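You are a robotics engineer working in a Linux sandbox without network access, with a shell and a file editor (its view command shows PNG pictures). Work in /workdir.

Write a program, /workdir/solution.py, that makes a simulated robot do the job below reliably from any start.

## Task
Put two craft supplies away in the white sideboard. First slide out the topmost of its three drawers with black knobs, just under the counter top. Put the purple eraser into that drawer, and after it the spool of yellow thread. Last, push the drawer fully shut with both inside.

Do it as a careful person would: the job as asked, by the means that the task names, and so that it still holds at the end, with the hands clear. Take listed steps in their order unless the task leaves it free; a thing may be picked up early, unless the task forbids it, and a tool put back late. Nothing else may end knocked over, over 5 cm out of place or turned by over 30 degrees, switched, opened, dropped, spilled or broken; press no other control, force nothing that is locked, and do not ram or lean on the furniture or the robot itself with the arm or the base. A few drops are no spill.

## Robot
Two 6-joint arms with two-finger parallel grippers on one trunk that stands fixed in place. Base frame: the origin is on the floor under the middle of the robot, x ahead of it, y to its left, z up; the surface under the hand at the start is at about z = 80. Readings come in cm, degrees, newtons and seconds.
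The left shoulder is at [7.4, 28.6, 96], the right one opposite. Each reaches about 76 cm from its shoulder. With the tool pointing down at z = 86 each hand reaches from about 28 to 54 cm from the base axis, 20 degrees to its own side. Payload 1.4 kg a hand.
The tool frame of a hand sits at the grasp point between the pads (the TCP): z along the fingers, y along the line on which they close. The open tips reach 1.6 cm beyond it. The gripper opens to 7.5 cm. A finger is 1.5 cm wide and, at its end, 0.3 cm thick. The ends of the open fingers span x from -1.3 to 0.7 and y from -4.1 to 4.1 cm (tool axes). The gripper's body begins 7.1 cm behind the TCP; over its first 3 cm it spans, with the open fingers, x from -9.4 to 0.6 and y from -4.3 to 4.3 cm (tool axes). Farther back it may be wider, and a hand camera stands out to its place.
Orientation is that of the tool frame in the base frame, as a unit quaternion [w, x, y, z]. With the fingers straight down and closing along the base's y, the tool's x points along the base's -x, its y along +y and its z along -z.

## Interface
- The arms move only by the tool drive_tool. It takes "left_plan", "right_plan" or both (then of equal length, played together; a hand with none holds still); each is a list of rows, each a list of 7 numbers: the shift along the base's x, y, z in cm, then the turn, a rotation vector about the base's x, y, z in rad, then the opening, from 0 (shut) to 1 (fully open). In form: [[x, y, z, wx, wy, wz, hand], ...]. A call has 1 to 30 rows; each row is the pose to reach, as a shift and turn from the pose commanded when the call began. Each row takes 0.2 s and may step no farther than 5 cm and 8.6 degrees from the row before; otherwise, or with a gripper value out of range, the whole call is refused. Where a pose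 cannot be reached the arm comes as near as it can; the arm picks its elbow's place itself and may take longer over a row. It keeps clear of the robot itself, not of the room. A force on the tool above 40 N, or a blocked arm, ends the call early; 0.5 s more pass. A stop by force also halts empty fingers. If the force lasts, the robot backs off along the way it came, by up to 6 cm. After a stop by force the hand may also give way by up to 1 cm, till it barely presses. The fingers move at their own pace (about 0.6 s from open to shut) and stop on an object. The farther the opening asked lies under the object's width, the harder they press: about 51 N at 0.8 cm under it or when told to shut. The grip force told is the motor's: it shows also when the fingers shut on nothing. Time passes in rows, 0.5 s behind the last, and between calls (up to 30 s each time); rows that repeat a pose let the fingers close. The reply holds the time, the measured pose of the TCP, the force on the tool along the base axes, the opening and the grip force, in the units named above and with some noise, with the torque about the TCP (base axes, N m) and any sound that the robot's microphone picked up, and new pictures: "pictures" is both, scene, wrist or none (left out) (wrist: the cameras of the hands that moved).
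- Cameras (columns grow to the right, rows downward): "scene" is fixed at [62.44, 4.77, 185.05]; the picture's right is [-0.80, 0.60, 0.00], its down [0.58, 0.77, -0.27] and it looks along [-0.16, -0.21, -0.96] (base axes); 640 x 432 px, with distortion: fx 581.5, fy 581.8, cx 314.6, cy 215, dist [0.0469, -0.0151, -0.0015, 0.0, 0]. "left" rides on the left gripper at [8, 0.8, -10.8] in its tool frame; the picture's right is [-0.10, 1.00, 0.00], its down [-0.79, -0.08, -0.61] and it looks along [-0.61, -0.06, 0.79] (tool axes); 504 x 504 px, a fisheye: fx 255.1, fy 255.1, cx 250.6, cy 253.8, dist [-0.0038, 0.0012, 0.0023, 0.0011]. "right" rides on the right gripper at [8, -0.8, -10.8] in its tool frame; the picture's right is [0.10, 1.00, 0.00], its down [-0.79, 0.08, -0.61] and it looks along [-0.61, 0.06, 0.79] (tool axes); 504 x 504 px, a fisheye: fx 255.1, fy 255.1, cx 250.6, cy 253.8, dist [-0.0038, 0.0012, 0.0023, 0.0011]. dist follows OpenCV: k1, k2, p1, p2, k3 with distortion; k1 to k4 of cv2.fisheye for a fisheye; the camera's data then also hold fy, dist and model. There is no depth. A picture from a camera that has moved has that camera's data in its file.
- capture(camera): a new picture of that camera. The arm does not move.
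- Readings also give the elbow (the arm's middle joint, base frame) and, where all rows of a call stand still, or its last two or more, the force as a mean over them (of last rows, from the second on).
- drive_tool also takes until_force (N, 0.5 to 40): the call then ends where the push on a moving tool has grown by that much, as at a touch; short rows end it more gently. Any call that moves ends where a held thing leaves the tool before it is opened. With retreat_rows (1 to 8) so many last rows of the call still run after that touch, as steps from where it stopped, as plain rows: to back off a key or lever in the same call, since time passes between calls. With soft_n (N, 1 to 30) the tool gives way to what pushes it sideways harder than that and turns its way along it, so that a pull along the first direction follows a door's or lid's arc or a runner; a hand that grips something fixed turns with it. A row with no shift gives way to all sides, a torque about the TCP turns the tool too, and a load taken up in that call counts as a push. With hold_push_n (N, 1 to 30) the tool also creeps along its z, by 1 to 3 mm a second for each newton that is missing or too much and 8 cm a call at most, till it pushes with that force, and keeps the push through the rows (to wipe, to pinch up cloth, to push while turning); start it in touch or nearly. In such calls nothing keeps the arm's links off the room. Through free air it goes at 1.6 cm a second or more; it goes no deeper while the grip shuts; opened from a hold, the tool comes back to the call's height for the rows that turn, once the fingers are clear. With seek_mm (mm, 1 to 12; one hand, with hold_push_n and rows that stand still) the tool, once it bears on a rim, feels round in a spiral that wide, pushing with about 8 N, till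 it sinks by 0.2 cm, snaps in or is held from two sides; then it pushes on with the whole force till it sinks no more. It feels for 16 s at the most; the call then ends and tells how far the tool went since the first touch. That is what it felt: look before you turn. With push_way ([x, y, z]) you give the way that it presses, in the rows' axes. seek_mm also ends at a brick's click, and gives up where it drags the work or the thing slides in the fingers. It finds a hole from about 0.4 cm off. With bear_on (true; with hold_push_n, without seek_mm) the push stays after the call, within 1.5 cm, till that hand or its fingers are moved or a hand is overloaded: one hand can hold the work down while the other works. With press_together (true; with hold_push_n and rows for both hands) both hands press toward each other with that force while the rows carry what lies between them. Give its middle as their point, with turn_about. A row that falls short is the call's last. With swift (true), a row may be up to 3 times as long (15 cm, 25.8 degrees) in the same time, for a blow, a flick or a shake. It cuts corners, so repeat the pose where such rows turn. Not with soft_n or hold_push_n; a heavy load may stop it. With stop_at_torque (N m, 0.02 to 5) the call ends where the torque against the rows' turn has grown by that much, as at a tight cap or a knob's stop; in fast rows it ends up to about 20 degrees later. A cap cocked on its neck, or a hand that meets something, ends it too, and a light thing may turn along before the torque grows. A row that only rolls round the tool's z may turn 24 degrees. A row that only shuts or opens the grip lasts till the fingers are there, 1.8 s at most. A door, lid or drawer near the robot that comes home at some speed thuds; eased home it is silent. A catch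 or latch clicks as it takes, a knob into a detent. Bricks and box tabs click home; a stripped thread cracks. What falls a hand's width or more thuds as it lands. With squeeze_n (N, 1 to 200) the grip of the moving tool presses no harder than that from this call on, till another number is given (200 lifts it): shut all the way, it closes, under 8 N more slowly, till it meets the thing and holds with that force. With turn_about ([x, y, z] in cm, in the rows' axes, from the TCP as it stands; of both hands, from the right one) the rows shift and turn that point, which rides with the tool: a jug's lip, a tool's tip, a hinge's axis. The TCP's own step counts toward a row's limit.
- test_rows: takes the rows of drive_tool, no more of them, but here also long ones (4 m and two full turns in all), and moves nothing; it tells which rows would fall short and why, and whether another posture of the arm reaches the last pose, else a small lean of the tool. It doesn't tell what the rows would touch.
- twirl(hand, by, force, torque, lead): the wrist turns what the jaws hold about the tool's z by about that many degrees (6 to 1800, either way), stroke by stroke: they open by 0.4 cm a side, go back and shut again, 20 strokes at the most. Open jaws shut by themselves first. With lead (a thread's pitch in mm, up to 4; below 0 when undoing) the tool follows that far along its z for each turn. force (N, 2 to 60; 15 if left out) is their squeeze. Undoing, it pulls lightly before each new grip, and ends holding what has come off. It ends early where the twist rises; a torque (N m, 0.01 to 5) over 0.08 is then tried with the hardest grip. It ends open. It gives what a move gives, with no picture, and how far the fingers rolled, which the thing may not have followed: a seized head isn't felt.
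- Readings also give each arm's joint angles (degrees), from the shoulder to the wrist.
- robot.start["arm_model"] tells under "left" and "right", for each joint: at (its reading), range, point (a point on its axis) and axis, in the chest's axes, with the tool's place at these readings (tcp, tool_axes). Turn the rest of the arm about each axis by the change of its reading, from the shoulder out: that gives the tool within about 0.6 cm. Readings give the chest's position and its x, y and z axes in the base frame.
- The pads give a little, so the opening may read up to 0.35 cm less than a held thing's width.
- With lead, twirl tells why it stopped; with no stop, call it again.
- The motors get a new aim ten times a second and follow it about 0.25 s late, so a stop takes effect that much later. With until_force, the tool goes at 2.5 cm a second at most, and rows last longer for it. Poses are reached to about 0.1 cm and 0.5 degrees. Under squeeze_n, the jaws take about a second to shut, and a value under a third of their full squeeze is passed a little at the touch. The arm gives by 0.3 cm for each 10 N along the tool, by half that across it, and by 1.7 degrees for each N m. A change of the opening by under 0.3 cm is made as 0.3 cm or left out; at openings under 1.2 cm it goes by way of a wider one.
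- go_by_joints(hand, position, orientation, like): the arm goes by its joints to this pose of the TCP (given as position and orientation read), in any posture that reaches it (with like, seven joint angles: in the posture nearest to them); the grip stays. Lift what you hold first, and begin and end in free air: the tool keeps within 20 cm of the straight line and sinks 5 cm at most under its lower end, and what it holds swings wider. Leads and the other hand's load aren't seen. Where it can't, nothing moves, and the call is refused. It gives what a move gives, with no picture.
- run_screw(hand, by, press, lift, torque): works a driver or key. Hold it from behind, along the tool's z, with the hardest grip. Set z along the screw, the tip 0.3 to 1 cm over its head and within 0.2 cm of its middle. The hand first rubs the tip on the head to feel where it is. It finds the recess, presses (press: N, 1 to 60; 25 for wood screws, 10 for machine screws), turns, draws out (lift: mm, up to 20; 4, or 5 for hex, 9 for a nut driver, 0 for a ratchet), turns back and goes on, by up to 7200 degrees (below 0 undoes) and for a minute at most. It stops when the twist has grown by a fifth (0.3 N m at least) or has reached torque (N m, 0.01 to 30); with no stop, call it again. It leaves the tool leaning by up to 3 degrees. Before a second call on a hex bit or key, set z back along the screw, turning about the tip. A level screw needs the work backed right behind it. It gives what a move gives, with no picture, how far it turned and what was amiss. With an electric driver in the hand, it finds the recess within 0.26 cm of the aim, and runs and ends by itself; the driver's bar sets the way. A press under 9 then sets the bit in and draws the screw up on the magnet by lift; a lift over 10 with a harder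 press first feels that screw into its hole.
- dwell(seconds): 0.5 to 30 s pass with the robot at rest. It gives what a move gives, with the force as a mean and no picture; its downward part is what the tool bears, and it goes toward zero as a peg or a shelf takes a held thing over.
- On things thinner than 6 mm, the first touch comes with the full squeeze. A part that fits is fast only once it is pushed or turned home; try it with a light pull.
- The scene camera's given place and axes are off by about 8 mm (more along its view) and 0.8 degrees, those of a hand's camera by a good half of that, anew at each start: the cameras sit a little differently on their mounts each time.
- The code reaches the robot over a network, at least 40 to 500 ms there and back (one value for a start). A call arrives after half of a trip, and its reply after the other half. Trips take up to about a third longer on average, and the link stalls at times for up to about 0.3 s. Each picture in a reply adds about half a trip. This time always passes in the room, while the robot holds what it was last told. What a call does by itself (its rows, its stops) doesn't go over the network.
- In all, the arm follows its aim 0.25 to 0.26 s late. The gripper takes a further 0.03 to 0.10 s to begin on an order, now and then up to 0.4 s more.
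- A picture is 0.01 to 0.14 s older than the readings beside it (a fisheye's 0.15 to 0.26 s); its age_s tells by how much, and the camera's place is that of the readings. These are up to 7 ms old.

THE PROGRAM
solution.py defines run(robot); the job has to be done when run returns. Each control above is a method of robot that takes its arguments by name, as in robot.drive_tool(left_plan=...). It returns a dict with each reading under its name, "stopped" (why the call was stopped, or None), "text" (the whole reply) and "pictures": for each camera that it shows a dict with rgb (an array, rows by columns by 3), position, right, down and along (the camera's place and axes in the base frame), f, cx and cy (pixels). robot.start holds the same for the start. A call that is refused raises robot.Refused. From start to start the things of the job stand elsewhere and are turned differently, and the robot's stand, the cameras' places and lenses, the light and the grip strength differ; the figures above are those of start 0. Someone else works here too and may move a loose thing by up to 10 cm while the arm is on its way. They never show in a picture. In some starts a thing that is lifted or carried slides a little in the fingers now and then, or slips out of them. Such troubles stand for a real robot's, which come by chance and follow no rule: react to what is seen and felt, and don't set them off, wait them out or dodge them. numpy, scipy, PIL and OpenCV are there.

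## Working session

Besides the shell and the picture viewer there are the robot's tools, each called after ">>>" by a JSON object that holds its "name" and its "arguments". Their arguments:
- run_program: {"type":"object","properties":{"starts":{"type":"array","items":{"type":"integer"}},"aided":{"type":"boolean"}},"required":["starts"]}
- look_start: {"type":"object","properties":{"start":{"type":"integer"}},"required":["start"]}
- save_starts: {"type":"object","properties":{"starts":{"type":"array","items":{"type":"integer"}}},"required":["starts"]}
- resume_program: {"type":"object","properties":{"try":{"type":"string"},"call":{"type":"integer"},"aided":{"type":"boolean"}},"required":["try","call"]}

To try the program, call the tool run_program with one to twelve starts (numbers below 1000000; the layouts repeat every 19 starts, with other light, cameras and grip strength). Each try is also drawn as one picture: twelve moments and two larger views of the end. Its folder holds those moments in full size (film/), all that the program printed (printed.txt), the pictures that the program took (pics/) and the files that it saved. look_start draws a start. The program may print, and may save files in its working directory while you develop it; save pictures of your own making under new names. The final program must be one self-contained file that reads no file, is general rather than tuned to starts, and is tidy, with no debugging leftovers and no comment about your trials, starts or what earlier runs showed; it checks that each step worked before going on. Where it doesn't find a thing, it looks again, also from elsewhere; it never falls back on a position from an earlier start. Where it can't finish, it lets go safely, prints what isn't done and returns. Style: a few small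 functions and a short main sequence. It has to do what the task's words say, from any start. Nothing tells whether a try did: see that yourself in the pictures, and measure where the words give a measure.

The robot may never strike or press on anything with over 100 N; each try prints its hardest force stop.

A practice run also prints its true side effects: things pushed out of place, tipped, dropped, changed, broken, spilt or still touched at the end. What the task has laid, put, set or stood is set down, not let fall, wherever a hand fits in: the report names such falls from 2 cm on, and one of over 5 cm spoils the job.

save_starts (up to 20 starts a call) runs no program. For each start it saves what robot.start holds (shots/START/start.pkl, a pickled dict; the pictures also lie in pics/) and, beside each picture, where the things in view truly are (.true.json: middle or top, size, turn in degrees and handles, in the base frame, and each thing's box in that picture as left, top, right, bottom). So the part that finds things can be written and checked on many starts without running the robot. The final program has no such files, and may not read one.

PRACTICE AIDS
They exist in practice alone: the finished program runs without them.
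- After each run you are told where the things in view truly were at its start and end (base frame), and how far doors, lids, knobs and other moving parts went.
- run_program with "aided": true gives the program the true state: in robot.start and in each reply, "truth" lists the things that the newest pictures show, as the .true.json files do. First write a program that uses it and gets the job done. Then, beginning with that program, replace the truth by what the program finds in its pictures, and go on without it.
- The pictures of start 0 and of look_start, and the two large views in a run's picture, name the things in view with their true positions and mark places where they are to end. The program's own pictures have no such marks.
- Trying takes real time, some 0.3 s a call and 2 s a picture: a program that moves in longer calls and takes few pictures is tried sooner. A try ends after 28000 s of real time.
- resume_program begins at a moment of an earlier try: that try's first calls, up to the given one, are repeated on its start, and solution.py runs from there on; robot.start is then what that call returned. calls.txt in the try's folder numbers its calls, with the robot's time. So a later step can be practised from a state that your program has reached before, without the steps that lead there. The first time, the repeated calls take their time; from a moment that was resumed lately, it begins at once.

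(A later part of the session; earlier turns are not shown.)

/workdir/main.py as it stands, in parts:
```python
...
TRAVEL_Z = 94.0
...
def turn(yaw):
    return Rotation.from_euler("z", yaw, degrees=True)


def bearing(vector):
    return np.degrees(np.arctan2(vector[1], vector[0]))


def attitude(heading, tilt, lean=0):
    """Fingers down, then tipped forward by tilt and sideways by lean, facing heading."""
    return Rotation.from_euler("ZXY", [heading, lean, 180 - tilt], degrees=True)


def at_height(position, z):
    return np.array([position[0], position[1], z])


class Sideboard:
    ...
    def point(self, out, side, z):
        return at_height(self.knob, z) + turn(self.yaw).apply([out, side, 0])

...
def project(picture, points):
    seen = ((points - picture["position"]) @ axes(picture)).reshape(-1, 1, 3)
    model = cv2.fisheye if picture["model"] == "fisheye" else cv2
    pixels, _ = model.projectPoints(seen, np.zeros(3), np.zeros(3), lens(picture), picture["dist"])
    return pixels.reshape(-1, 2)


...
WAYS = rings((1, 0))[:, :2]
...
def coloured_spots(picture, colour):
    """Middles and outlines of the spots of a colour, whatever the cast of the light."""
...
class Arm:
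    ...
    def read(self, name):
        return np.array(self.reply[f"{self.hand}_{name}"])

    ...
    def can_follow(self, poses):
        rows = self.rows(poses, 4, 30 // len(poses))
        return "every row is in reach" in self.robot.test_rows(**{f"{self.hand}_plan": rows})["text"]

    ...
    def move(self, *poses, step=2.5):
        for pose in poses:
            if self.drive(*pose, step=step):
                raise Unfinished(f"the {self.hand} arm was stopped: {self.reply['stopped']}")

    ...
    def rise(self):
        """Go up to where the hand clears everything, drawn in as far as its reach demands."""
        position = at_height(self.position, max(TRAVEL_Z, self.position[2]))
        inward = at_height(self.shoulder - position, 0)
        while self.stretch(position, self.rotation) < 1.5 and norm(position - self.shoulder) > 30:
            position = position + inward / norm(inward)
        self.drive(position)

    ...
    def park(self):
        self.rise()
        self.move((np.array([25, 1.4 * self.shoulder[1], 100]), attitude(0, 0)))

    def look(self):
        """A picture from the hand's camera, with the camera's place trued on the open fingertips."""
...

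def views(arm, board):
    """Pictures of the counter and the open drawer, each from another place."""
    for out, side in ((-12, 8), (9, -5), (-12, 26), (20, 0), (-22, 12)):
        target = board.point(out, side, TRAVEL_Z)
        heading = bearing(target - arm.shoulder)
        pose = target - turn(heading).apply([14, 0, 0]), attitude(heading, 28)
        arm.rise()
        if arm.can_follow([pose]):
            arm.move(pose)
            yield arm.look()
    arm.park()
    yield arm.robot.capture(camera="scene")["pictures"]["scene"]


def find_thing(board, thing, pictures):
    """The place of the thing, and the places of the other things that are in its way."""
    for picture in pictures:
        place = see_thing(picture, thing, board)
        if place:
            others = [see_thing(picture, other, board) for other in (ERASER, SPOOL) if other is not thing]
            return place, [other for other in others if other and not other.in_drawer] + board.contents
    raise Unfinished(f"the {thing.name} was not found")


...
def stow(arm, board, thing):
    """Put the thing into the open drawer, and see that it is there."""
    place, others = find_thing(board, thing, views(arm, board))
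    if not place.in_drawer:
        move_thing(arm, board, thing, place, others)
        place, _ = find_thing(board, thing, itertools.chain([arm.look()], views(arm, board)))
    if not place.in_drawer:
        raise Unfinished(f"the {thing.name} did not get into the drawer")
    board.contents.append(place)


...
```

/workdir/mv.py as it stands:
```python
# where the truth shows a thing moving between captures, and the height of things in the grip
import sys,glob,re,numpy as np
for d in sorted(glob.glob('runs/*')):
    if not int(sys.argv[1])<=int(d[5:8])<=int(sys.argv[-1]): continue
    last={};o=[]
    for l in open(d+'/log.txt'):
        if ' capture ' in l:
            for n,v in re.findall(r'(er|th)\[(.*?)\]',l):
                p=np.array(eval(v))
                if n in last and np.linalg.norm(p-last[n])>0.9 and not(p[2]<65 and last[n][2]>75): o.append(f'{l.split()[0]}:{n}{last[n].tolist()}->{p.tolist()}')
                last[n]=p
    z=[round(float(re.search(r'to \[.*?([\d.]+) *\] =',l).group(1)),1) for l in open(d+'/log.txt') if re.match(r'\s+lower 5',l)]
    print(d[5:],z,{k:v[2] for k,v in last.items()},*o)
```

>>> {"name": "run_program", "arguments": {"starts": [29,24,22,26,20], "aided": true}}

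```text
start 29: the program ran to its end; ended at 188 s after 130 calls; force stops 0; side effects: none; picture: runs/019_start29/film.png
truly, at the start (base frame, cm): top sideboard drawer middle [70.4, -20.9, 62.7], slid to 0.0 (shut 0.0, open 40.8); eraser middle [60.3, -28.8, 80.6], turned 51.0 degrees; thread spool middle [54.5, -20.4, 82.2], turned 24.0 degrees; teaspoon middle [46.7, -35.3, 80.7], turned -45.0 degrees; red patch middle [58.3, -23.0, 80.0], its own corners [[62.2, -8.4, 80.0], [43.3, -24.8, 80.0], [54.5, -37.6, 80.0], [73.4, -21.2, 80.0]], 100% lying open; heart pattern middle [28.6, -54.1, 80.0], its own corners [[31.1, -36.1, 80.0], [10.8, -57.8, 80.0], [26.2, -72.1, 80.0], [46.5, -50.4, 80.0]], 100% lying open; lint roller middle [53.4, -51.3, 82.6], turned -45.0 degrees; bead bowl middle [63.6, -45.2, 82.6], turned -135.0 degrees
truly, at the end (base frame, cm): top sideboard drawer middle [70.4, -20.9, 62.7], slid to -0.0 (shut 0.0, open 40.8); press dial middle [70.8, -1.5, 85.0], turned to 0.0 degrees (shut 0.0, open 270.0); heart pattern middle [28.6, -54.1, 80.0], its own corners [[31.1, -36.1, 80.0], [10.8, -57.8, 80.0], [26.2, -72.1, 80.0], [46.5, -50.4, 80.0]], 100% lying open; red patch middle [58.3, -23.0, 80.0], its own corners [[62.2, -8.4, 80.0], [43.3, -24.8, 80.0], [54.5, -37.6, 80.0], [73.3, -21.2, 80.0]], 100% lying open; press power key middle [75.9, 2.6, 83.2], slid to -0.0 (shut 0.0, open 0.2); teaspoon middle [46.7, -35.3, 80.7], turned -45.0 degrees; lint roller middle [53.4, -51.3, 82.6], turned -45.0 degrees; button middle [49.0, -74.3, 87.2], turned -95.0 degrees; bead bowl middle [63.6, -45.2, 82.6], turned -135.0 degrees; thread spool middle [44.5, -78.6, 89.2], turned -135.0 degrees; pot lid middle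 [51.4, -72.2, 83.0], turned -135.0 degrees; heat press middle [96.0, 0.9, 86.7], turned -135.0 degrees; small buttons drawer middle [52.5, -75.0, 88.5], slid to 0.0 (shut 0.0, open 9.0)
truly, parts that move: top sideboard drawer slides from 0 (shut) to 408 (open) mm: 0 at the start, 0 to 248.3 on the way, -0 at the end; small buttons drawer slides from 0 (shut) to 90 (open) mm: 0 at the start, 0 to 0 on the way, 0 at the end; press dial turns from 0 (shut) to 270 (open) degrees: 0 at the start, 0 to 0 on the way, 0 at the end; press power key slides from 0 (shut) to 2 (open) mm: -0 at the start, -0 to -0 on the way, -0 at the end; middle sideboard drawer slides from 0 (shut) to 408 (open) mm: 0 at the start, 0 to 0 on the way, 0 at the end; small stones drawer slides from 0 (shut) to 90 (open) mm: 0 at the start, 0 to 0 on the way, 0 at the end; left sideboard door turns from 0 (shut) to 108 (open) degrees: 0 at the start, 0 to 0 on the way, 0 at the end

start 24: the program ran to its end; ended at 170 s after 128 calls; force stops 0; side effects: none; picture: runs/019_start24/film.png
truly, at the start (base frame, cm): top sideboard drawer middle [74.0, -17.4, 62.7], slid to 0.0 (shut 0.0, open 40.8); eraser middle [63.6, -17.5, 80.6], turned 35.0 degrees; thread spool middle [56.4, -15.7, 82.2], turned 121.0 degrees; heart pattern middle [32.2, -50.6, 80.0], its own corners [[34.6, -32.5, 80.0], [14.4, -54.3, 80.0], [29.7, -68.6, 80.0], [50.0, -46.8, 80.0]], 100% lying open; teaspoon middle [50.2, -31.8, 80.7], turned -45.0 degrees; thread spool middle [48.0, -75.0, 89.2], turned -135.0 degrees; lint roller middle [56.9, -47.7, 82.6], turned -45.0 degrees; pot lid middle [55.0, -68.6, 83.0], turned -135.0 degrees; small thread drawer middle [48.8, -78.6, 88.5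], slid to 0.0 (shut 0.0, open 9.0); thread spool middle [47.5, -80.1, 89.2], turned -85.0 degrees; small buttons drawer middle [56.0, -71.4, 88.5], slid to 0.0 (shut 0.0, open 9.0); trimmings box middle [52.7, -75.3, 86.4], turned -135.0 degrees; small spares drawer middle [48.8, -78.6, 82.2], slid to 0.0 (shut 0.0, open 9.0); small stones drawer middle [56.0, -71.4, 82.2], slid to 0.0 (shut 0.0, open 9.0); pot lid middle [57.1, -74.2, 83.0], turned -135.0 degrees
truly, at the end (base frame, cm): top sideboard drawer middle [74.0, -17.4, 62.7], slid to -0.0 (shut 0.0, open 40.8); press dial middle [74.3, 2.1, 85.0], turned to 0.0 degrees (shut 0.0, open 270.0); heart pattern middle [32.2, -50.6, 80.0], its own corners [[34.6, -32.5, 80.0], [14.4, -54.3, 80.0], [29.7, -68.6, 80.0], [50.0, -46.8, 80.0]], 100% lying open; red patch middle [62.0, -19.6, 80.0], its own corners [[65.7, -4.9, 80.0], [47.0, -21.5, 80.0], [58.3, -34.2, 80.0], [77.0, -17.6, 80.0]], 100% lying open; press power key middle [79.4, 6.2, 83.2], slid to -0.0 (shut 0.0, open 0.2); teaspoon middle [50.2, -31.8, 80.7], turned -45.0 degrees; lint roller middle [56.9, -47.7, 82.6], turned -45.0 degrees; thread spool middle [48.0, -75.0, 89.2], turned -135.0 degrees; heat press middle [99.5, 4.4, 86.7], turned -135.0 degrees; small buttons drawer middle [56.0, -71.4, 88.5], slid to 0.0 (shut 0.0, open 9.0)
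truly, parts that move: top sideboard drawer slides from 0 (shut) to 408 (open) mm: 0 at the start, 0 to 254 on the way, -0 at the end; small thread drawer slides from 0 (shut) to 90 (open) mm: 0 at the start, 0 to 0 on the way, 0 at the end; small buttons drawer slides from 0 (shut) to 90 (open) mm: 0 at the start, 0 to 0 on the way, 0 at the end; small spares drawer slides from 0 (shut) to 90 (open) mm: 0 at the start, 0 to 0 on the way, 0 at the end; small stones drawer slides from 0 (shut) to 90 (open) mm: 0 at the start, 0 to 0 on the way, 0 at the end; press dial turns from 0 (shut) to 270 (open) degrees: 0 at the start, 0 to 0 on the way, 0 at the end; press power key slides from 0 (shut) to 2 (open) mm: -0 at the start, -0 to -0 on the way, -0 at the end; middle sideboard drawer slides from 0 (shut) to 408 (open) mm: 0 at the start, 0 to 0 on the way, 0 at the end

start 22: the program ran to its end; ended at 196 s after 131 calls; force stops 0; side effects: none; picture: runs/019_start22/film.png
truly, at the start (base frame, cm): top sideboard drawer middle [70.4, -20.9, 62.7], slid to 0.0 (shut 0.0, open 40.8); eraser middle [62.4, -30.3, 80.6], turned -32.0 degrees; thread spool middle [59.7, -18.8, 82.2], turned -151.0 degrees; heart pattern middle [28.6, -54.1, 80.0], its own corners [[31.1, -36.1, 80.0], [10.8, -57.8, 80.0], [26.2, -72.1, 80.0], [46.4, -50.4, 80.0]], 100% lying open; teaspoon middle [46.7, -35.4, 80.7], turned -45.0 degrees; thread spool middle [44.5, -78.6, 89.2], turned -135.0 degrees; button middle [49.0, -74.3, 87.2], turned -95.0 degrees; lint roller middle [53.4, -51.3, 82.6], turned -45.0 degrees; pot lid middle [51.4, -72.2, 83.0], turned -135.0 degrees; small buttons drawer middle [52.5, -75.0, 88.5], slid to 0.0 (shut 0.0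, open 9.0); small thread drawer middle [45.3, -82.2, 88.5], slid to 0.0 (shut 0.0, open 9.0); thread spool middle [43.9, -83.7, 89.2], turned -85.0 degrees; button middle [52.2, -77.5, 87.2], turned -15.0 degrees; trimmings box middle [49.1, -78.8, 86.4], turned -135.0 degrees; small stones drawer middle [52.5, -75.0, 82.2], slid to 0.0 (shut 0.0, open 9.0); small spares drawer middle [45.3, -82.2, 82.2], slid to 0.0 (shut 0.0, open 9.0)
truly, at the end (base frame, cm): top sideboard drawer middle [70.4, -20.9, 62.7], slid to -0.0 (shut 0.0, open 40.8); press dial middle [70.8, -1.5, 85.0], turned to 0.0 degrees (shut 0.0, open 270.0); heart pattern middle [28.6, -54.1, 80.0], its own corners [[31.1, -36.1, 80.0], [10.8, -57.8, 80.0], [26.2, -72.1, 80.0], [46.4, -50.4, 80.0]], 100% lying open; red patch middle [58.4, -23.2, 80.1], its own corners [[62.5, -8.8, 80.0], [43.5, -25.0, 80.0], [55.1, -37.5, 80.0], [73.3, -22.0, 80.0]], 100% lying open; press power key middle [75.9, 2.6, 83.2], slid to -0.0 (shut 0.0, open 0.2); teaspoon middle [46.7, -35.4, 80.7], turned -45.0 degrees; lint roller middle [53.4, -51.3, 82.6], turned -45.0 degrees; button middle [51.8, -71.5, 87.2], turned -135.0 degrees; button middle [49.0, -74.3, 87.2], turned -95.0 degrees; bead bowl middle [63.6, -45.3, 82.6], turned -135.0 degrees; thread spool middle [44.5, -78.6, 89.2], turned -135.0 degrees; pot lid middle [51.4, -72.2, 83.0], turned -135.0 degrees; heat press middle [96.0, 0.9, 86.7], turned -135.0 degrees; small buttons drawer middle [52.5, -75.0, 88.5], slid to 0.0 (shut 0.0, open 9.0)
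truly, parts that move: top sideboard drawer slides from 0 (shut) to 408 (open) mm: 0 at the start, 0 to 245.6 on the way, -0 at the end; small buttons drawer slides from 0 (shut) to 90 (open) mm: 0 at the start, 0 to 0 on the way, 0 at the end; small thread drawer slides from 0 (shut) to 90 (open) mm: 0 at the start, 0 to 0 on the way, 0 at the end; small stones drawer slides from 0 (shut) to 90 (open) mm: 0 at the start, 0 to 0 on the way, 0 at the end; small spares drawer slides from 0 (shut) to 90 (open) mm: 0 at the start, 0 to 0 on the way, 0 at the end; press dial turns from 0 (shut) to 270 (open) degrees: 0 at the start, 0 to 0 on the way, 0 at the end; press power key slides from 0 (shut) to 2 (open) mm: -0 at the start, -0 to -0 on the way, -0 at the end; middle sideboard drawer slides from 0 (shut) to 408 (open) mm: 0 at the start, 0 to 0 on the way, 0 at the end

start 26: the program ran to its end; ended at 253 s after 156 calls; force stops 0; side effects: none; picture: runs/019_start26/film.png
truly, at the start (base frame, cm): top sideboard drawer middle [70.4, -20.9, 62.7], slid to 0.0 (shut 0.0, open 40.8); eraser middle [57.6, -30.5, 80.6], turned -51.0 degrees; thread spool middle [62.5, -8.7, 82.2], turned -9.0 degrees; heart pattern middle [28.6, -54.1, 80.0], its own corners [[31.1, -36.1, 80.0], [10.8, -57.8, 80.0], [26.2, -72.1, 80.0], [46.5, -50.4, 80.0]], 100% lying open; teaspoon middle [46.7, -35.3, 80.7], turned -45.0 degrees; lint roller middle [53.4, -51.3, 82.6], turned -45.0 degrees; thread spool middle [44.5, -78.6, 89.2], turned -135.0 degrees; button middle [51.8, -71.5, 87.2], turned -135.0 degrees; pot lid middle [51.4, -72.2, 83.0], turned -135.0 degrees; small buttons drawer middle [52.5, -75.0, 88.5], slid to 0.0 (shut 0.0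, open 9.0); small thread drawer middle [45.3, -82.2, 88.5], slid to 0.0 (shut 0.0, open 9.0); thread spool middle [43.9, -83.6, 89.2], turned -85.0 degrees; button middle [52.2, -77.5, 87.2], turned -15.0 degrees; trimmings box middle [49.2, -78.8, 86.4], turned -135.0 degrees; small stones drawer middle [52.5, -75.0, 82.2], slid to 0.0 (shut 0.0, open 9.0); bead bowl middle [63.6, -45.2, 82.6], turned -135.0 degrees
truly, at the end (base frame, cm): top sideboard drawer middle [70.4, -20.9, 62.7], slid to 0.0 (shut 0.0, open 40.8); press dial middle [70.8, -1.5, 85.0], turned to 0.0 degrees (shut 0.0, open 270.0); heart pattern middle [28.6, -54.1, 80.0], its own corners [[31.1, -36.1, 80.0], [10.8, -57.8, 80.0], [26.2, -72.1, 80.0], [46.5, -50.4, 80.0]], 100% lying open; red patch middle [58.3, -23.0, 80.0], its own corners [[62.2, -8.4, 80.0], [43.3, -24.7, 80.0], [54.4, -37.6, 80.0], [73.3, -21.2, 80.0]], 100% lying open; press power key middle [75.9, 2.6, 83.2], slid to -0.0 (shut 0.0, open 0.2); teaspoon middle [46.7, -35.3, 80.7], turned -45.0 degrees; lint roller middle [53.4, -51.3, 82.6], turned -45.0 degrees; bead bowl middle [63.6, -45.2, 82.6], turned -135.0 degrees; button middle [51.8, -71.5, 87.2], turned -135.0 degrees; button middle [49.0, -74.3, 87.2], turned -95.0 degrees; thread spool middle [44.5, -78.6, 89.2], turned -135.0 degrees; heat press middle [96.0, 0.9, 86.7], turned -135.0 degrees; pot lid middle [51.4, -72.2, 83.0], turned -135.0 degrees
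truly, parts that move: top sideboard drawer slides from 0 (shut) to 408 (open) mm: 0 at the start, 0 to 252.6 on the way, 0 at the end; small buttons drawer slides from 0 (shut) to 90 (open) mm: 0 at the start, 0 to 0 on the way, 0 at the end; small thread drawer slides from 0 (shut) to 90 (open) mm: 0 at the start, 0 to 0 on the way, 0 at the end; small stones drawer slides from 0 (shut) to 90 (open) mm: 0 at the start, 0 to 0 on the way, 0 at the end; press dial turns from 0 (shut) to 270 (open) degrees: 0 at the start, 0 to 0 on the way, 0 at the end; press power key slides from 0 (shut) to 2 (open) mm: -0 at the start, -0 to -0 on the way, -0 at the end; middle sideboard drawer slides from 0 (shut) to 408 (open) mm: 0 at the start, 0 to 0 on the way, 0 at the end; press platen turns from 0 (shut) to 55 (open) degrees: 55 at the start, 55 to 55 on the way, 55 at the end
stow: it lies out of reach
stow: the spool was no longer in its place
stow: the spool was no longer in its place
stow: it lies out of reach

start 20: the program ran to its end; ended at 185 s after 130 calls; force stops 0; side effects: none; picture: runs/019_start20/film.png
truly, at the start (base frame, cm): top sideboard drawer middle [63.4, -28.0, 62.7], slid to 0.0 (shut 0.0, open 40.8); eraser middle [48.0, -24.2, 80.6], turned 91.0 degrees; thread spool middle [61.5, -30.6, 82.2], turned 176.0 degrees; red patch middle [51.3, -30.0, 80.0], its own corners [[55.1, -15.4, 80.0], [36.3, -31.8, 80.0], [47.4, -44.7, 80.0], [66.3, -28.3, 80.0]], 100% lying open; teaspoon middle [39.6, -42.4, 80.7], turned -45.0 degrees; press dial middle [63.7, -8.6, 85.0], turned to 0.0 degrees (shut 0.0, open 270.0); bead bowl middle [56.6, -52.3, 82.6], turned -135.0 degrees; heart pattern middle [21.6, -61.2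, 80.0], its own corners [[24.0, -43.1, 80.0], [3.8, -64.9, 80.0], [19.1, -79.2, 80.0], [39.4, -57.5, 80.0]], 100% lying open; press power key middle [68.8, -4.4, 83.2], slid to -0.0 (shut 0.0, open 0.2); lint roller middle [46.3, -58.3, 82.6], turned -45.0 degrees
truly, at the end (base frame, cm): top sideboard drawer middle [63.4, -28.0, 62.7], slid to -0.0 (shut 0.0, open 40.8); press dial middle [63.7, -8.6, 85.0], turned to 0.0 degrees (shut 0.0, open 270.0); teaspoon middle [39.6, -42.4, 80.7], turned -45.0 degrees; red patch middle [51.3, -30.0, 80.0], its own corners [[55.1, -15.4, 80.0], [36.3, -31.8, 80.0], [47.4, -44.7, 80.0], [66.3, -28.2, 80.0]], 100% lying open; press power key middle [68.8, -4.4, 83.2], slid to -0.0 (shut 0.0, open 0.2); heart pattern middle [21.6, -61.2, 80.0], its own corners [[24.0, -43.1, 80.0], [3.8, -64.9, 80.0], [19.1, -79.2, 80.0], [39.4, -57.5, 80.0]], 100% lying open; lint roller middle [46.3, -58.3, 82.6], turned -45.0 degrees; bead bowl middle [56.6, -52.3, 82.6], turned -135.0 degrees; button middle [44.8, -78.6, 87.2], turned -135.0 degrees; heat press middle [88.9, -6.2, 86.7], turned -135.0 degrees; button middle [41.9, -81.4, 87.2], turned -95.0 degrees
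truly, parts that move: top sideboard drawer slides from 0 (shut) to 408 (open) mm: 0 at the start, 0 to 249.8 on the way, -0 at the end; press dial turns from 0 (shut) to 270 (open) degrees: 0 at the start, 0 to 0 on the way, 0 at the end; press power key slides from 0 (shut) to 2 (open) mm: -0 at the start, -0 to -0 on the way, -0 at the end; middle sideboard drawer slides from 0 (shut) to 408 (open) mm: 0 at the start, 0 to 0 on the way, 0 at the end
```

```bash
cd /workdir && python mv.py 19 19; sed -n '/>> stow right.*spool/,$p' runs/019_start26/log.txt | cut -c1-220 | head -120
```

```text
019_start20 [59.7, 60.1] {'er': np.float64(58.1), 'th': np.float64(59.7)} 128:er[42.1, -9.2, 58.1]->[59.7, -26.9, 58.1] 128:th[47.9, -3.7, 59.7]->[65.6, -21.4, 59.7]
019_start22 [59.1, 60.1] {'er': np.float64(58.1), 'th': np.float64(59.7)} 129:er[52.0, 0.4, 58.1]->[69.4, -16.9, 58.1] 129:th[57.5, 6.0, 59.7]->[74.9, -11.4, 59.7]
019_start24 [60.2, 60.8] {'er': np.float64(58.1), 'th': np.float64(59.7)} 126:er[55.9, 4.3, 58.1]->[73.9, -13.7, 58.1] 126:th[53.2, -1.4, 59.7]->[71.2, -19.4, 59.7]
019_start26 [61.2, 62.2] {'er': np.float64(58.1), 'th': np.float64(59.7)} 154:er[53.0, 0.6, 58.1]->[70.9, -17.2, 58.1] 154:th[57.5, 4.0, 59.7]->[75.4, -13.9, 59.7]
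019_start29 [59.5, 60.6] {'er': np.float64(58.1), 'th': np.float64(59.7)} 128:er[52.5, 0.6, 58.1]->[70.0, -17.0, 58.1] 128:th[57.9, 5.9, 59.7]->[75.5, -11.6, 59.7]
>> stow right B([57.04 -7.37 65.83] h[38.9  10.37 65.62] y135.6 p25.37) spool
 69 r t116.0 n12 d[ 0.    0.   26.87] -> [51.3, 0.65, 93.72] F[-0.6, 0.5, -2.7] op7.46/0  
 71 r t119.4 n11 d[ -5.1  -24.31   0.28] -> [46.52, -23.24, 94.79] F[4.0, 2.2, 0.3] op7.46/0  
 72 capture right er[53.1, 0.7, 58.1]y44.0 th[62.5, -8.7, 82.2]y-9.0
   see_thing spool = P([67.69 -4.67 79.95] y42 w2.7) 0.1s
   see_thing eraser = P([55.81  1.59 57.59] y43 w2.2 DRAWER) 0.1s
 73 r t122.2 n4 d[-2.86 -0.48  5.25] -> [43.32, -23.86, 99.69] F[0.0, 1.5, -0.8] op7.46/0  
 74 r t123.4 n2 d[0. 0. 0.] -> [43.32, -23.86, 99.69] F[-0.5, 1.1, -1.9] op7.46/0  
>> stow right B([57.04 -7.37 65.83] h[38.9  10.37 65.62] y135.6 p25.37) spool
 75 r t124.8 n2 d[0. 0. 0.] -> [43.32, -23.86, 99.69] F[0.3, 0.9, -2.5] op7.46/0  
 77 r t127.7 n4 d[ 2.88  0.2  -5.69] -> [46.23, -23.78, 94.73] F[-0.5, 0.8, 1.9] op7.46/0  
 78 capture right er[53.1, 0.7, 58.1]y44.0 th[62.5, -8.7, 82.2]y-9.0
   see_thing spool = P([66.63 -5.57 80.63] y43 w2.7) 0.1s
   see_thing eraser = P([55.7   1.41 57.61] y42 w2.2 DRAWER) 0.1s
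   plan_carry = [R(h33 t45 l0),[[[58.47  4.67 67.73],R(h31 t45 l0)],[[58.47  4.67 62.73],R(h31 t45 l0)],[[58.47  4.67 60.03],R(h31 t45 l0)]]] 1.7s
>> close_in right B([57.04 -7.37 65.83] h[38.9  10.37 65.62] y135.6 p25.37) spool P([66.63 -5.57 80.63] y43 w2.7) R(h33 t45 l0)
 80 r t132.0 n10 d[14.11 14.16 -1.9 ] -> [60.34, -10.18, 92.79] F[-5.7, -2.2, -1.5] op7.46/0  
 81 capture right er[53.1, 0.7, 58.1]y44.0 th[62.5, -8.7, 82.2]y-9.0
   see_thing spool = P([64.35 -6.92 80.94] y35 w2.7r) 0.1s
 82 r t134.2 n4 d[-3.61 -2.22  4.25] -> [57.04, -11.81, 96.26] F[5.5, 1.8, 0.0] op7.46/0  
 83 r t135.5 n2 d[0. 0. 0.] -> [57.05, -11.81, 96.26] F[4.4, 1.7, 1.2] op7.46/0  
>> stow right B([57.04 -7.37 65.83] h[38.9  10.37 65.62] y135.6 p25.37) spool
 84 r t136.8 n2 d[0. 0. 0.] -> [57.05, -11.81, 96.26] F[3.7, 2.2, 1.0] op7.46/0  
 86 r t139.5 n8 d[-10.85 -11.85  -2.26] -> [46.21, -23.62, 94.07] F[5.2, 1.3, 1.4] op7.46/0  
 87 capture right er[53.1, 0.7, 58.1]y44.0 th[62.5, -8.7, 82.2]y-9.0
   see_thing spool = None 0.1s
 88 r t141.4 n2 d[0. 0. 0.] -> [46.22, -23.62, 94.05] F[4.7, 0.7, -0.1] op7.46/0  
 90 r t144.5 n9 d[-3.72 18.28 -0.05] -> [42.16, -5.75, 94.43] F[-3.6, -3.0, -1.7] op7.46/0  
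 91 capture right er[53.1, 0.7, 58.1]y44.0 th[62.5, -8.7, 82.2]y-9.0
   see_thing spool = P([66.66 -5.52 81.15] y0 w2.7) 0.1s
   see_thing eraser = P([55.79  4.17 57.73] y44 w2.2 DRAWER) 0.1s
   plan_carry = [R(h10 t45 l0),[[[58.47  4.67 67.73],R(h31 t45 l0)],[[58.47  4.67 62.73],R(h31 t45 l0)],[[58.47  4.67 60.03],R(h31 t45 l0)]]] 1.6s
>> close_in right B([57.04 -7.37 65.83] h[38.9  10.37 65.62] y135.6 p25.37) spool P([66.66 -5.52 81.15] y0 w2.7) R(h10 t45 l0)
 93 r t148.4 n8 d[17.15 -1.13 -1.08] -> [59.13, -6.59, 93.53] F[-7.6, -3.4, -1.0] op7.46/0  
 94 capture right er[53.1, 0.7, 58.1]y44.0 th[62.5, -8.7, 82.2]y-9.0
   see_thing spool = P([64.56 -7.56 80.92] y6 w2.7r) 0.1s
 95 r t150.6 n4 d[-4.11 -0.81  4.3 ] -> [55.54, -7.5, 97.18] F[6.5, 2.3, 1.5] op7.46/0  
 96 r t151.9 n2 d[0. 0. 0.] -> [55.54, -7.5, 97.18] F[5.1, 1.9, 1.0] op7.46/0  
>> stow right B([57.04 -7.37 65.83] h[38.9  10.37 65.62] y135.6 p25.37) spool
 97 r t153.3 n2 d[0. 0. 0.] -> [55.54, -7.5, 97.18] F[5.4, 1.6, 0.6] op7.46/0  
 99 r t156.3 n9 d[ -9.34 -16.16  -3.18] -> [46.09, -23.72, 94.01] F[7.0, 1.7, 1.6] op7.46/0  
100 capture right er[53.1, 0.7, 58.1]y44.0 th[62.5, -8.7, 82.2]y-9.0
   see_thing spool = P([67.94 -4.27 79.75] y42 w2.7) 0.1s
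   see_thing eraser = P([55.47  1.44 57.84] y48 w2.2 DRAWER) 0.1s
101 r t159.1 n4 d[-2.8  -0.42  5.29] -> [42.99, -24.14, 98.93] F[0.9, -0.1, -1.1] op7.46/0  
102 r t160.4 n2 d[0. 0. 0.] -> [42.99, -24.14, 98.92] F[0.6, 0.1, -1.9] op7.46/0  
>> stow right B([57.04 -7.37 65.83] h[38.9  10.37 65.62] y135.6 p25.37) spool
103 r t161.7 n2 d[0. 0. 0.] -> [42.99, -24.14, 98.92] F[1.0, 1.1, -1.7] op7.46/0  
105 r t163.8 n4 d[ 3.21  0.48 -4.92] -> [46.3, -23.65, 95.07] F[-1.2, -0.5, 0.6] op7.46/0  
106 capture right er[53.1, 0.7, 58.1]y44.0 th[62.5, -8.7, 82.2]y-9.0
   see_thing spool = P([65.89 -5.91 80.67] y31 w2.7r) 0.1s
   see_thing eraser = P([55.61  1.55 57.69] y43 w2.2 DRAWER) 0.1s
   plan_carry = [R(h22 t45 l0),[[[58.47  4.67 67.73],R(h31 t45 l0)],[[58.47  4.67 62.73],R(h31 t45 l0)],[[58.47  4.67 60.83],R(h31 t45 l0)]]] 1.4s
>> close_in right B([57.04 -7.37 65.83] h[38.9  10.37 65.62] y135.6 p25.37) spool P([65.89 -5.91 80.67] y31 w2.7r) R(h22 t45 l0)
108 r t167.9 n9 d[12.66 14.96 -2.2 ] -> [58.98, -8.91, 92.91] F[-5.5, -2.6, -0.7] op7.46/0  
109 capture right er[53.1, 0.7, 58.1]y44.0 th[62.5, -8.7, 82.2]y-9.0
   see_thing spool = P([64.36 -7.05 81.12] y21 w2.7r) 0.0s
110 r t169.9 n3 d[ 1.73  0.39 -3.13] -> [60.47, -8.5, 89.56] F[-5.9, -2.4, -0.5] op7.46/0  
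111 capture right er[53.1, 0.7, 58.1]y44.0 th[62.5, -8.7, 82.2]y-9.0
   see_thing spool = P([63.67 -7.4  81.43] y22 w2.7r) 0.1s
112 r t172.0 n3 d[ 2.83  0.95 -3.  ] -> [63.6, -7.74, 86.72] F[-6.4, -3.3, -0.3] op7.46/0  
113 capture right er[53.1, 0.7, 58.1]y44.0 th[62.5, -8.7, 82.2]y-9.0
   see_thing spool = P([63.67 -7.95 81.4 ] y22 w2.7r) 0.1s
<< close_in = [[63.3  -8.1  84.62],R(h22 t45 l0)]
>> grip_thing right [2.7,1.6,True] [63.3  -8.1  84.62] R(h22 t45 l0)
114 r t173.9 n2 d[-0.3  -0.36 -0.3 ] -> [63.61, -7.72, 86.59] F[1.2, 1.1, 0.5] op5.97/0  
115 r t175.3 n2 d[0. 0. 0.] -> [63.31, -7.76, 86.01] F[3.2, 0.6, 0.3] op4.57/0  
   lower 85.22296481115508 from [63.31 -7.76 86.01] z: 85.97 85.84 85.90 85.57 85.49 85.31 85.06 to [63.44 -7.66 85.06] = False op 4.57
123 r t185.8 n2 d[0. 0. 0.] -> [63.36, -7.78, 84.82] F[-4.4, -1.8, 0.7] op3.57/0  
   lower 84.62296481115509 from [63.36 -7.78 84.82] z: 84.86 84.61 to [63.36 -7.66 84.61] = False op 3.57
126 r t189.9 n2 d[0. 0. 0.] -> [63.37, -7.69, 84.59] F[-4.4, -2.3, 0.5] op2.52/54  
<< grip_thing = None
127 capture right er[53.1, 0.7, 58.1]y44.0 th[62.5, -8.6, 82.2]y-8.0
>> carry right [[[64.24 -4.29 89.09],R(h31 t45 l0)],[[58.47  4.67 87.  ],R(h31 t45 l0)],[[58.47  4.67 62.73],R(h31 t45 l0)]] 2.7
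128 r t192.1 n3 d[0.  0.  4.5] -> [62.75, -7.99, 86.16] F[-0.3, -0.2, -4.2] op2.52/54  
129 r t193.6 n3 d[1.49 3.7  2.93] -> [64.95, -4.16, 92.05] F[-3.9, -2.6, 0.0] op2.52/54  
130 r t195.6 n6 d[-6.48  8.83 -5.05] -> [58.22, 4.73, 86.41] F[-2.5, -0.7, 1.2] op2.52/54  
131 r t198.7 n11 d[  0.25  -0.06 -23.68] -> [58.52, 4.33, 62.51] F[-5.4, -4.9, 4.0] op2.52/54  
<< carry = True
   lower 53.51 from [58.52  4.33 62.51] z: 62.36 62.16 62.22 62.18 62.23 to [59.27  4.92 62.23] = True op 2.52
137 r t206.5 n2 d[0. 0. 0.] -> [59.07, 4.84, 61.75] F[-2.0, -2.2, 2.6] op4.71/0  
138 r t208.4 n5 d[0. 0. 8.] -> [58.27, 4.89, 68.1] F[4.3, 3.4, -2.7] op4.71/0  
139 r t209.9 n2 d[0. 0. 0.] -> [58.15, 4.8, 68.0] F[2.0, 1.5, -2.5] op7.5/0  
140 capture right er[53.0, 0.6, 58.1]y43.0 th[57.5, 4.0, 59.7]y2.0
   see_thing spool = P([59.84  5.75 58.21] y32 w2.7r DRAWER) 0.1s
   see_thing eraser = P([53.28  0.78 59.07] y43 w2.2 DRAWER) 0.1s
<< stow = None
mount right [ 0.6   0.25 -0.12 -0.06  0.17 -0.05]
141 r t213.8 n12 d[-1.66 -1.11 26.  ] -> [56.79, 3.5, 93.45] F[0.1, 0.0, -3.0] op7.5/0  
142 r t219.5 n24 d[-31.79 -45.5    6.55] -> [25.06, -41.72, 101.18] F[-1.3, 1.9, -1.8] op7.5/0  
>> shut_drawer left B([57.04 -7.37 65.83] h[38.9  10.37 65.62] y135.6 p25.37)
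>> grip_knob left B([57.04 -7.37 65.83] h[38.9  10.37 65.62] y135.6 p25.37)
143 l t223.3 n14 d[ 11.64 -29.12  -8.31] -> [36.72, 12.74, 92.58] F[0.7, -0.3, 2.1] op7.48/0  
144 l t226.3 n11 d[ -0.11  -0.14 -19.96] -> [36.71, 12.55, 72.49] F[0.1, -1.2, 1.9] op7.48/0  
145 capture left er[53.0, 0.6, 58.1]y43.0 th[57.5, 4.0, 59.7]y2.0
   see_knob = [38.62 10.83 65.68] 0.1s
146 l t229.2 n6 d[-0.38  0.52 -5.81] -> [36.31, 13.15, 66.52] F[0.3, 0.0, 1.9] op7.48/0  
147 capture left er[53.0, 0.6, 58.1]y43.0 th[57.5, 4.0, 59.7]y2.0
   see_knob = [38.92 10.35 65.57] 0.1s
148 l t232.3 n8 d[ 2.11 -2.31 -0.95] -> [38.44, 10.96, 65.78] F[-1.3, 2.7, 3.7] op7.46/0  
149 l t234.0 n2 d[0. 0. 0.] -> [38.38, 10.96, 65.7] F[-0.7, 3.1, 3.8] op3.42/54  
<< grip_knob = None
>> slide_drawer left B([57.04 -7.37 65.83] h[38.92 10.35 65.57] y135.6 p25.34) 3.5
150 l t240.1 n26 d[ 15.62 -15.27   0.  ] -> [53.74, -4.18, 65.66] F[-6.3, 4.2, 6.6] op3.42/53 {'soft_n': 6} 
<< slide_drawer = None
>> slide_drawer left B([57.04 -7.37 65.83] h[54.28 -4.79 65.53] y135.6 p3.78) -2.5
151 l t244.6 n27 d[ 4.49 -4.39  0.  ] -> [56.58, -6.9, 65.71] F[-1.9, 1.2, 2.3] op3.42/54 {'until_force': 13} TOUCH heard: click
<< slide_drawer = None
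152 l t246.6 n2 d[0. 0. 0.] -> [56.68, -6.98, 65.89] F[0.0, 0.9, 2.3] op7.46/0  
153 l t248.1 n3 d[-1.85  1.71  0.69] -> [54.16, -4.97, 64.89] F[5.8, -3.8, -7.1] op7.46/0  
154 capture left er[70.9, -17.2, 58.1]y43.0 th[75.4, -13.9, 59.7]y2.0
   see_knob = [57.06 -7.32 65.98] 0.1s
155 l t250.6 n5 d[-3.97  4.24  7.69] -> [50.45, -1.09, 73.01] F[2.2, -1.6, -2.6] op7.46/0  
156 l t253.3 n9 d[-0.26  0.36 18.99] -> [50.66, -0.64, 93.5] F[-3.8, 2.4, -0.6] op7.46/0  
<< shut_drawer = None
```

View /workdir/runs/019_start26/film.png

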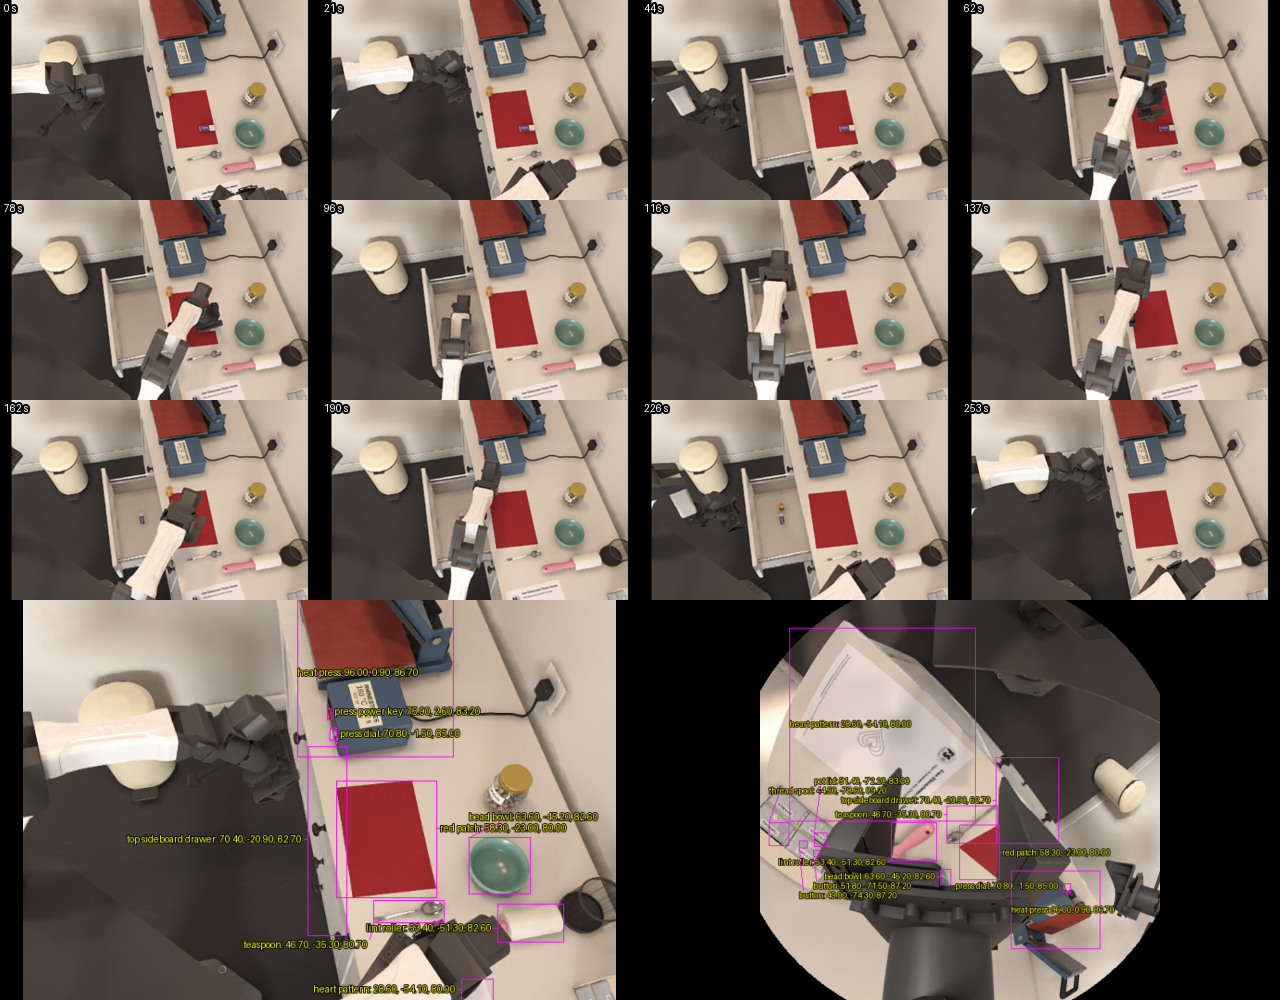

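```bash
cd /workdir && cat pk.py mm.py | head -60; ls runs/019_start26/pics | head -60
```

```text
# pk.py rundir n1 n2 ... -> picture stems of the captures with these call numbers
import sys,glob,re
def stems(run,ns):
    caps=[int(l.split()[0]) for l in open(run+'/calls.txt') if 'capture' in l]
    pics=sorted(f[:-4] for f in glob.glob(run+'/pics/*.png') if '/000_' not in f)
    return [pics[caps.index(int(n))] for n in ns]
if __name__=='__main__':
    ext=''
    if sys.argv[1]=='-p': ext='.png';sys.argv.pop(1)
    print(' '.join(s+ext for s in stems(sys.argv[1],sys.argv[2:])))
import sys,cv2,numpy as np
# mm.py out ncol scale files...
out,n,sc=sys.argv[1],int(sys.argv[2]),float(sys.argv[3]);ims=[]
for f in sys.argv[4:]:
    im=cv2.imread(f);im=cv2.resize(im,None,fx=sc,fy=sc,interpolation=cv2.INTER_AREA if sc<1 else cv2.INTER_CUBIC)
    p=f.split('/');cv2.putText(im,(p[1][:14]+' ' if p[0]=='runs' else '')+p[-1][:-4],(3,14),0,.5,(0,255,0),1);ims.append(im)
H=max(i.shape[0] for i in ims);W=max(i.shape[1] for i in ims)
ims=[cv2.copyMakeBorder(i,0,H-i.shape[0],0,W-i.shape[1],0) for i in ims]
while len(ims)%n: ims.append(np.zeros_like(ims[0]))
cv2.imwrite(out,np.vstack([np.hstack(ims[i:i+n]) for i in range(0,len(ims),n)]))
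000_left.json
000_left.png
000_right.json
000_right.png
000_scene.json
000_scene.png
006_left.json
006_left.png
009_left.json
009_left.png
017_left.json
017_left.png
020_left.json
020_left.png
027_left.json
027_left.png
038_right.json
038_right.png
041_right.json
041_right.png
044_right.json
044_right.png
046_right.json
046_right.png
064_right.json
064_right.png
085_right.json
085_right.png
090_right.json
090_right.png
097_right.json
097_right.png
101_right.json
101_right.png
108_right.json
108_right.png
113_right.json
113_right.png
116_right.json
116_right.png
123_right.json
123_right.png
130_right.json
130_right.png
133_right.json
133_right.png
135_right.json
135_right.png
138_right.json
138_right.png
153_right.json
153_right.png
168_right.json
168_right.png
175_left.json
175_left.png
177_left.json
177_left.png
185_left.json
185_left.png
```

```bash
cd /workdir && cat t7.py | head -30; cat > t9.py <<'E'
# zoom on the spool in given pictures, with outline seen and true outline
import sys,json,cv2,numpy as np
from main import *
def load(stem):
    j=json.load(open(stem+'.json'))
    p={k:(np.array(v) if isinstance(v,list) else v) for k,v in j.items()}
    p['rgb']=cv2.imread(stem+'.png')[:,:,::-1].copy()
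    return p
if __name__=='__main__':
    print(json.load(open(sys.argv[1]+'.json')))
E
python t9.py $(python pk.py runs/019_start26 113)
```

```text
import numpy as np,main as M,cam,glob,sys,re
np.set_printoptions(precision=1,suppress=True,linewidth=200)
for d in sorted(glob.glob('runs/01[5-7]*')):
    f=sorted(x for x in glob.glob(d+'/pics/*left.png') if '/000_' not in x)[0][:-4]
    b=M.see_sideboard(cam.load(f));print(d[5:],None if b is None else (b.knob[:2],round(b.yaw%360)),end='; ')
{'position': [51.46, -13.51, 88.7], 'right': [-0.4344, 0.8979, -0.0719], 'down': [0.0776, 0.1169, 0.9901], 'along': [0.8974, 0.4246, -0.1205], 'f': 255.1, 'cx': 250.6, 'cy': 253.8, 'fy': 255.1, 'dist': [-0.0038, 0.0012, 0.0023, 0.0011], 'model': 'fisheye', 'age_s': 0.232}
```

```bash
cd /workdir && cat > t9.py <<'E'
# zoom on the spool in given pictures, with outline seen
import sys,json,cv2,numpy as np,cam
from main import *
tiles=[]
for stem in sys.argv[1:]:
    p=cam.load(stem)
    sp=coloured_spots(p,yellow)
    im=np.ascontiguousarray(p['rgb'][:,:,::-1])
    c=project(p,np.array([[62.5,-8.7,82.2]]))[0]
    h=50;S=4
    M=np.array([[S,0,-S*(c[0]-h)],[0,S,-S*(c[1]-h)]])
    z=cv2.warpAffine(im,M,(2*h*S,2*h*S),flags=cv2.INTER_CUBIC)
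    for m,o in sp:
        for i in range(24):
            a=np.linalg.solve(WAYS[[i,(i+1)%24]],o[[i,(i+1)%24]])
            cv2.circle(z,tuple(np.int32(M@np.r_[a,1])),2,(255,0,0),-1)
    tiles.append(z)
while len(tiles)%3: tiles.append(tiles[0]*0)
cv2.imwrite('tmp/a.png',np.vstack([np.hstack(tiles[i:i+3]) for i in range(0,len(tiles),3)]))
E
python t9.py $(python pk.py runs/019_start26 72 87 91 109 111 113)
```

```text
(no output)
```

View /workdir/tmp/a.png

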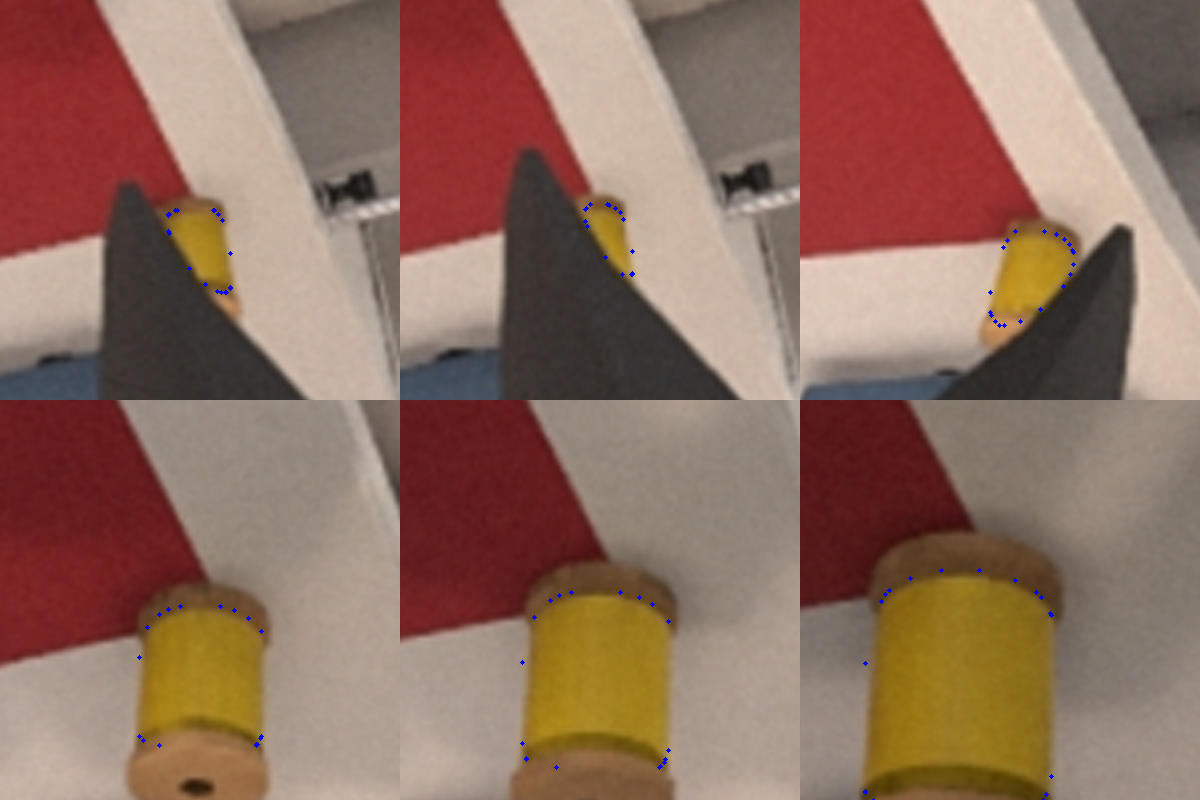

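```bash
cd /workdir && cp main.py tmp/main_v6.py && python - <<'E'
s=open('main.py').read()
old=s[s.index('def views(arm, board):'):s.index('def find_thing(')]
new='''def views(arm, board, *first):
    """Pictures of the given places, then of the counter and the open drawer from one side after another."""
    usual = [board.point(out, side, 0) for out, side in ((-10, 6), (9, -5), (-12, 26), (20, 0), (-22, 12))]
    for target in [*first, *usual]:
        heading = bearing(target - arm.shoulder)
        pose = at_height(target, TRAVEL_Z) - turn(heading).apply([12, 0, 0]), attitude(heading, 30)
        arm.rise()
        if arm.can_follow([pose]):
            arm.move(pose)
            yield arm.look()
    arm.park()
    yield arm.robot.capture(camera="scene")["pictures"]["scene"]


'''
s=s.replace(old,new)
s=s.replace('''    place, others = find_thing(board, thing, views(arm, board))
    if not place.in_drawer:
        move_thing''','''    rough, _ = find_thing(board, thing, views(arm, board))
    place, others = find_thing(board, thing, views(arm, board, rough.position))
    if not place.in_drawer:
        move_thing''')
open('main.py','w').write(s)
E
cat main.py dbg.py > solution.py
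```

```text
(no output)
```

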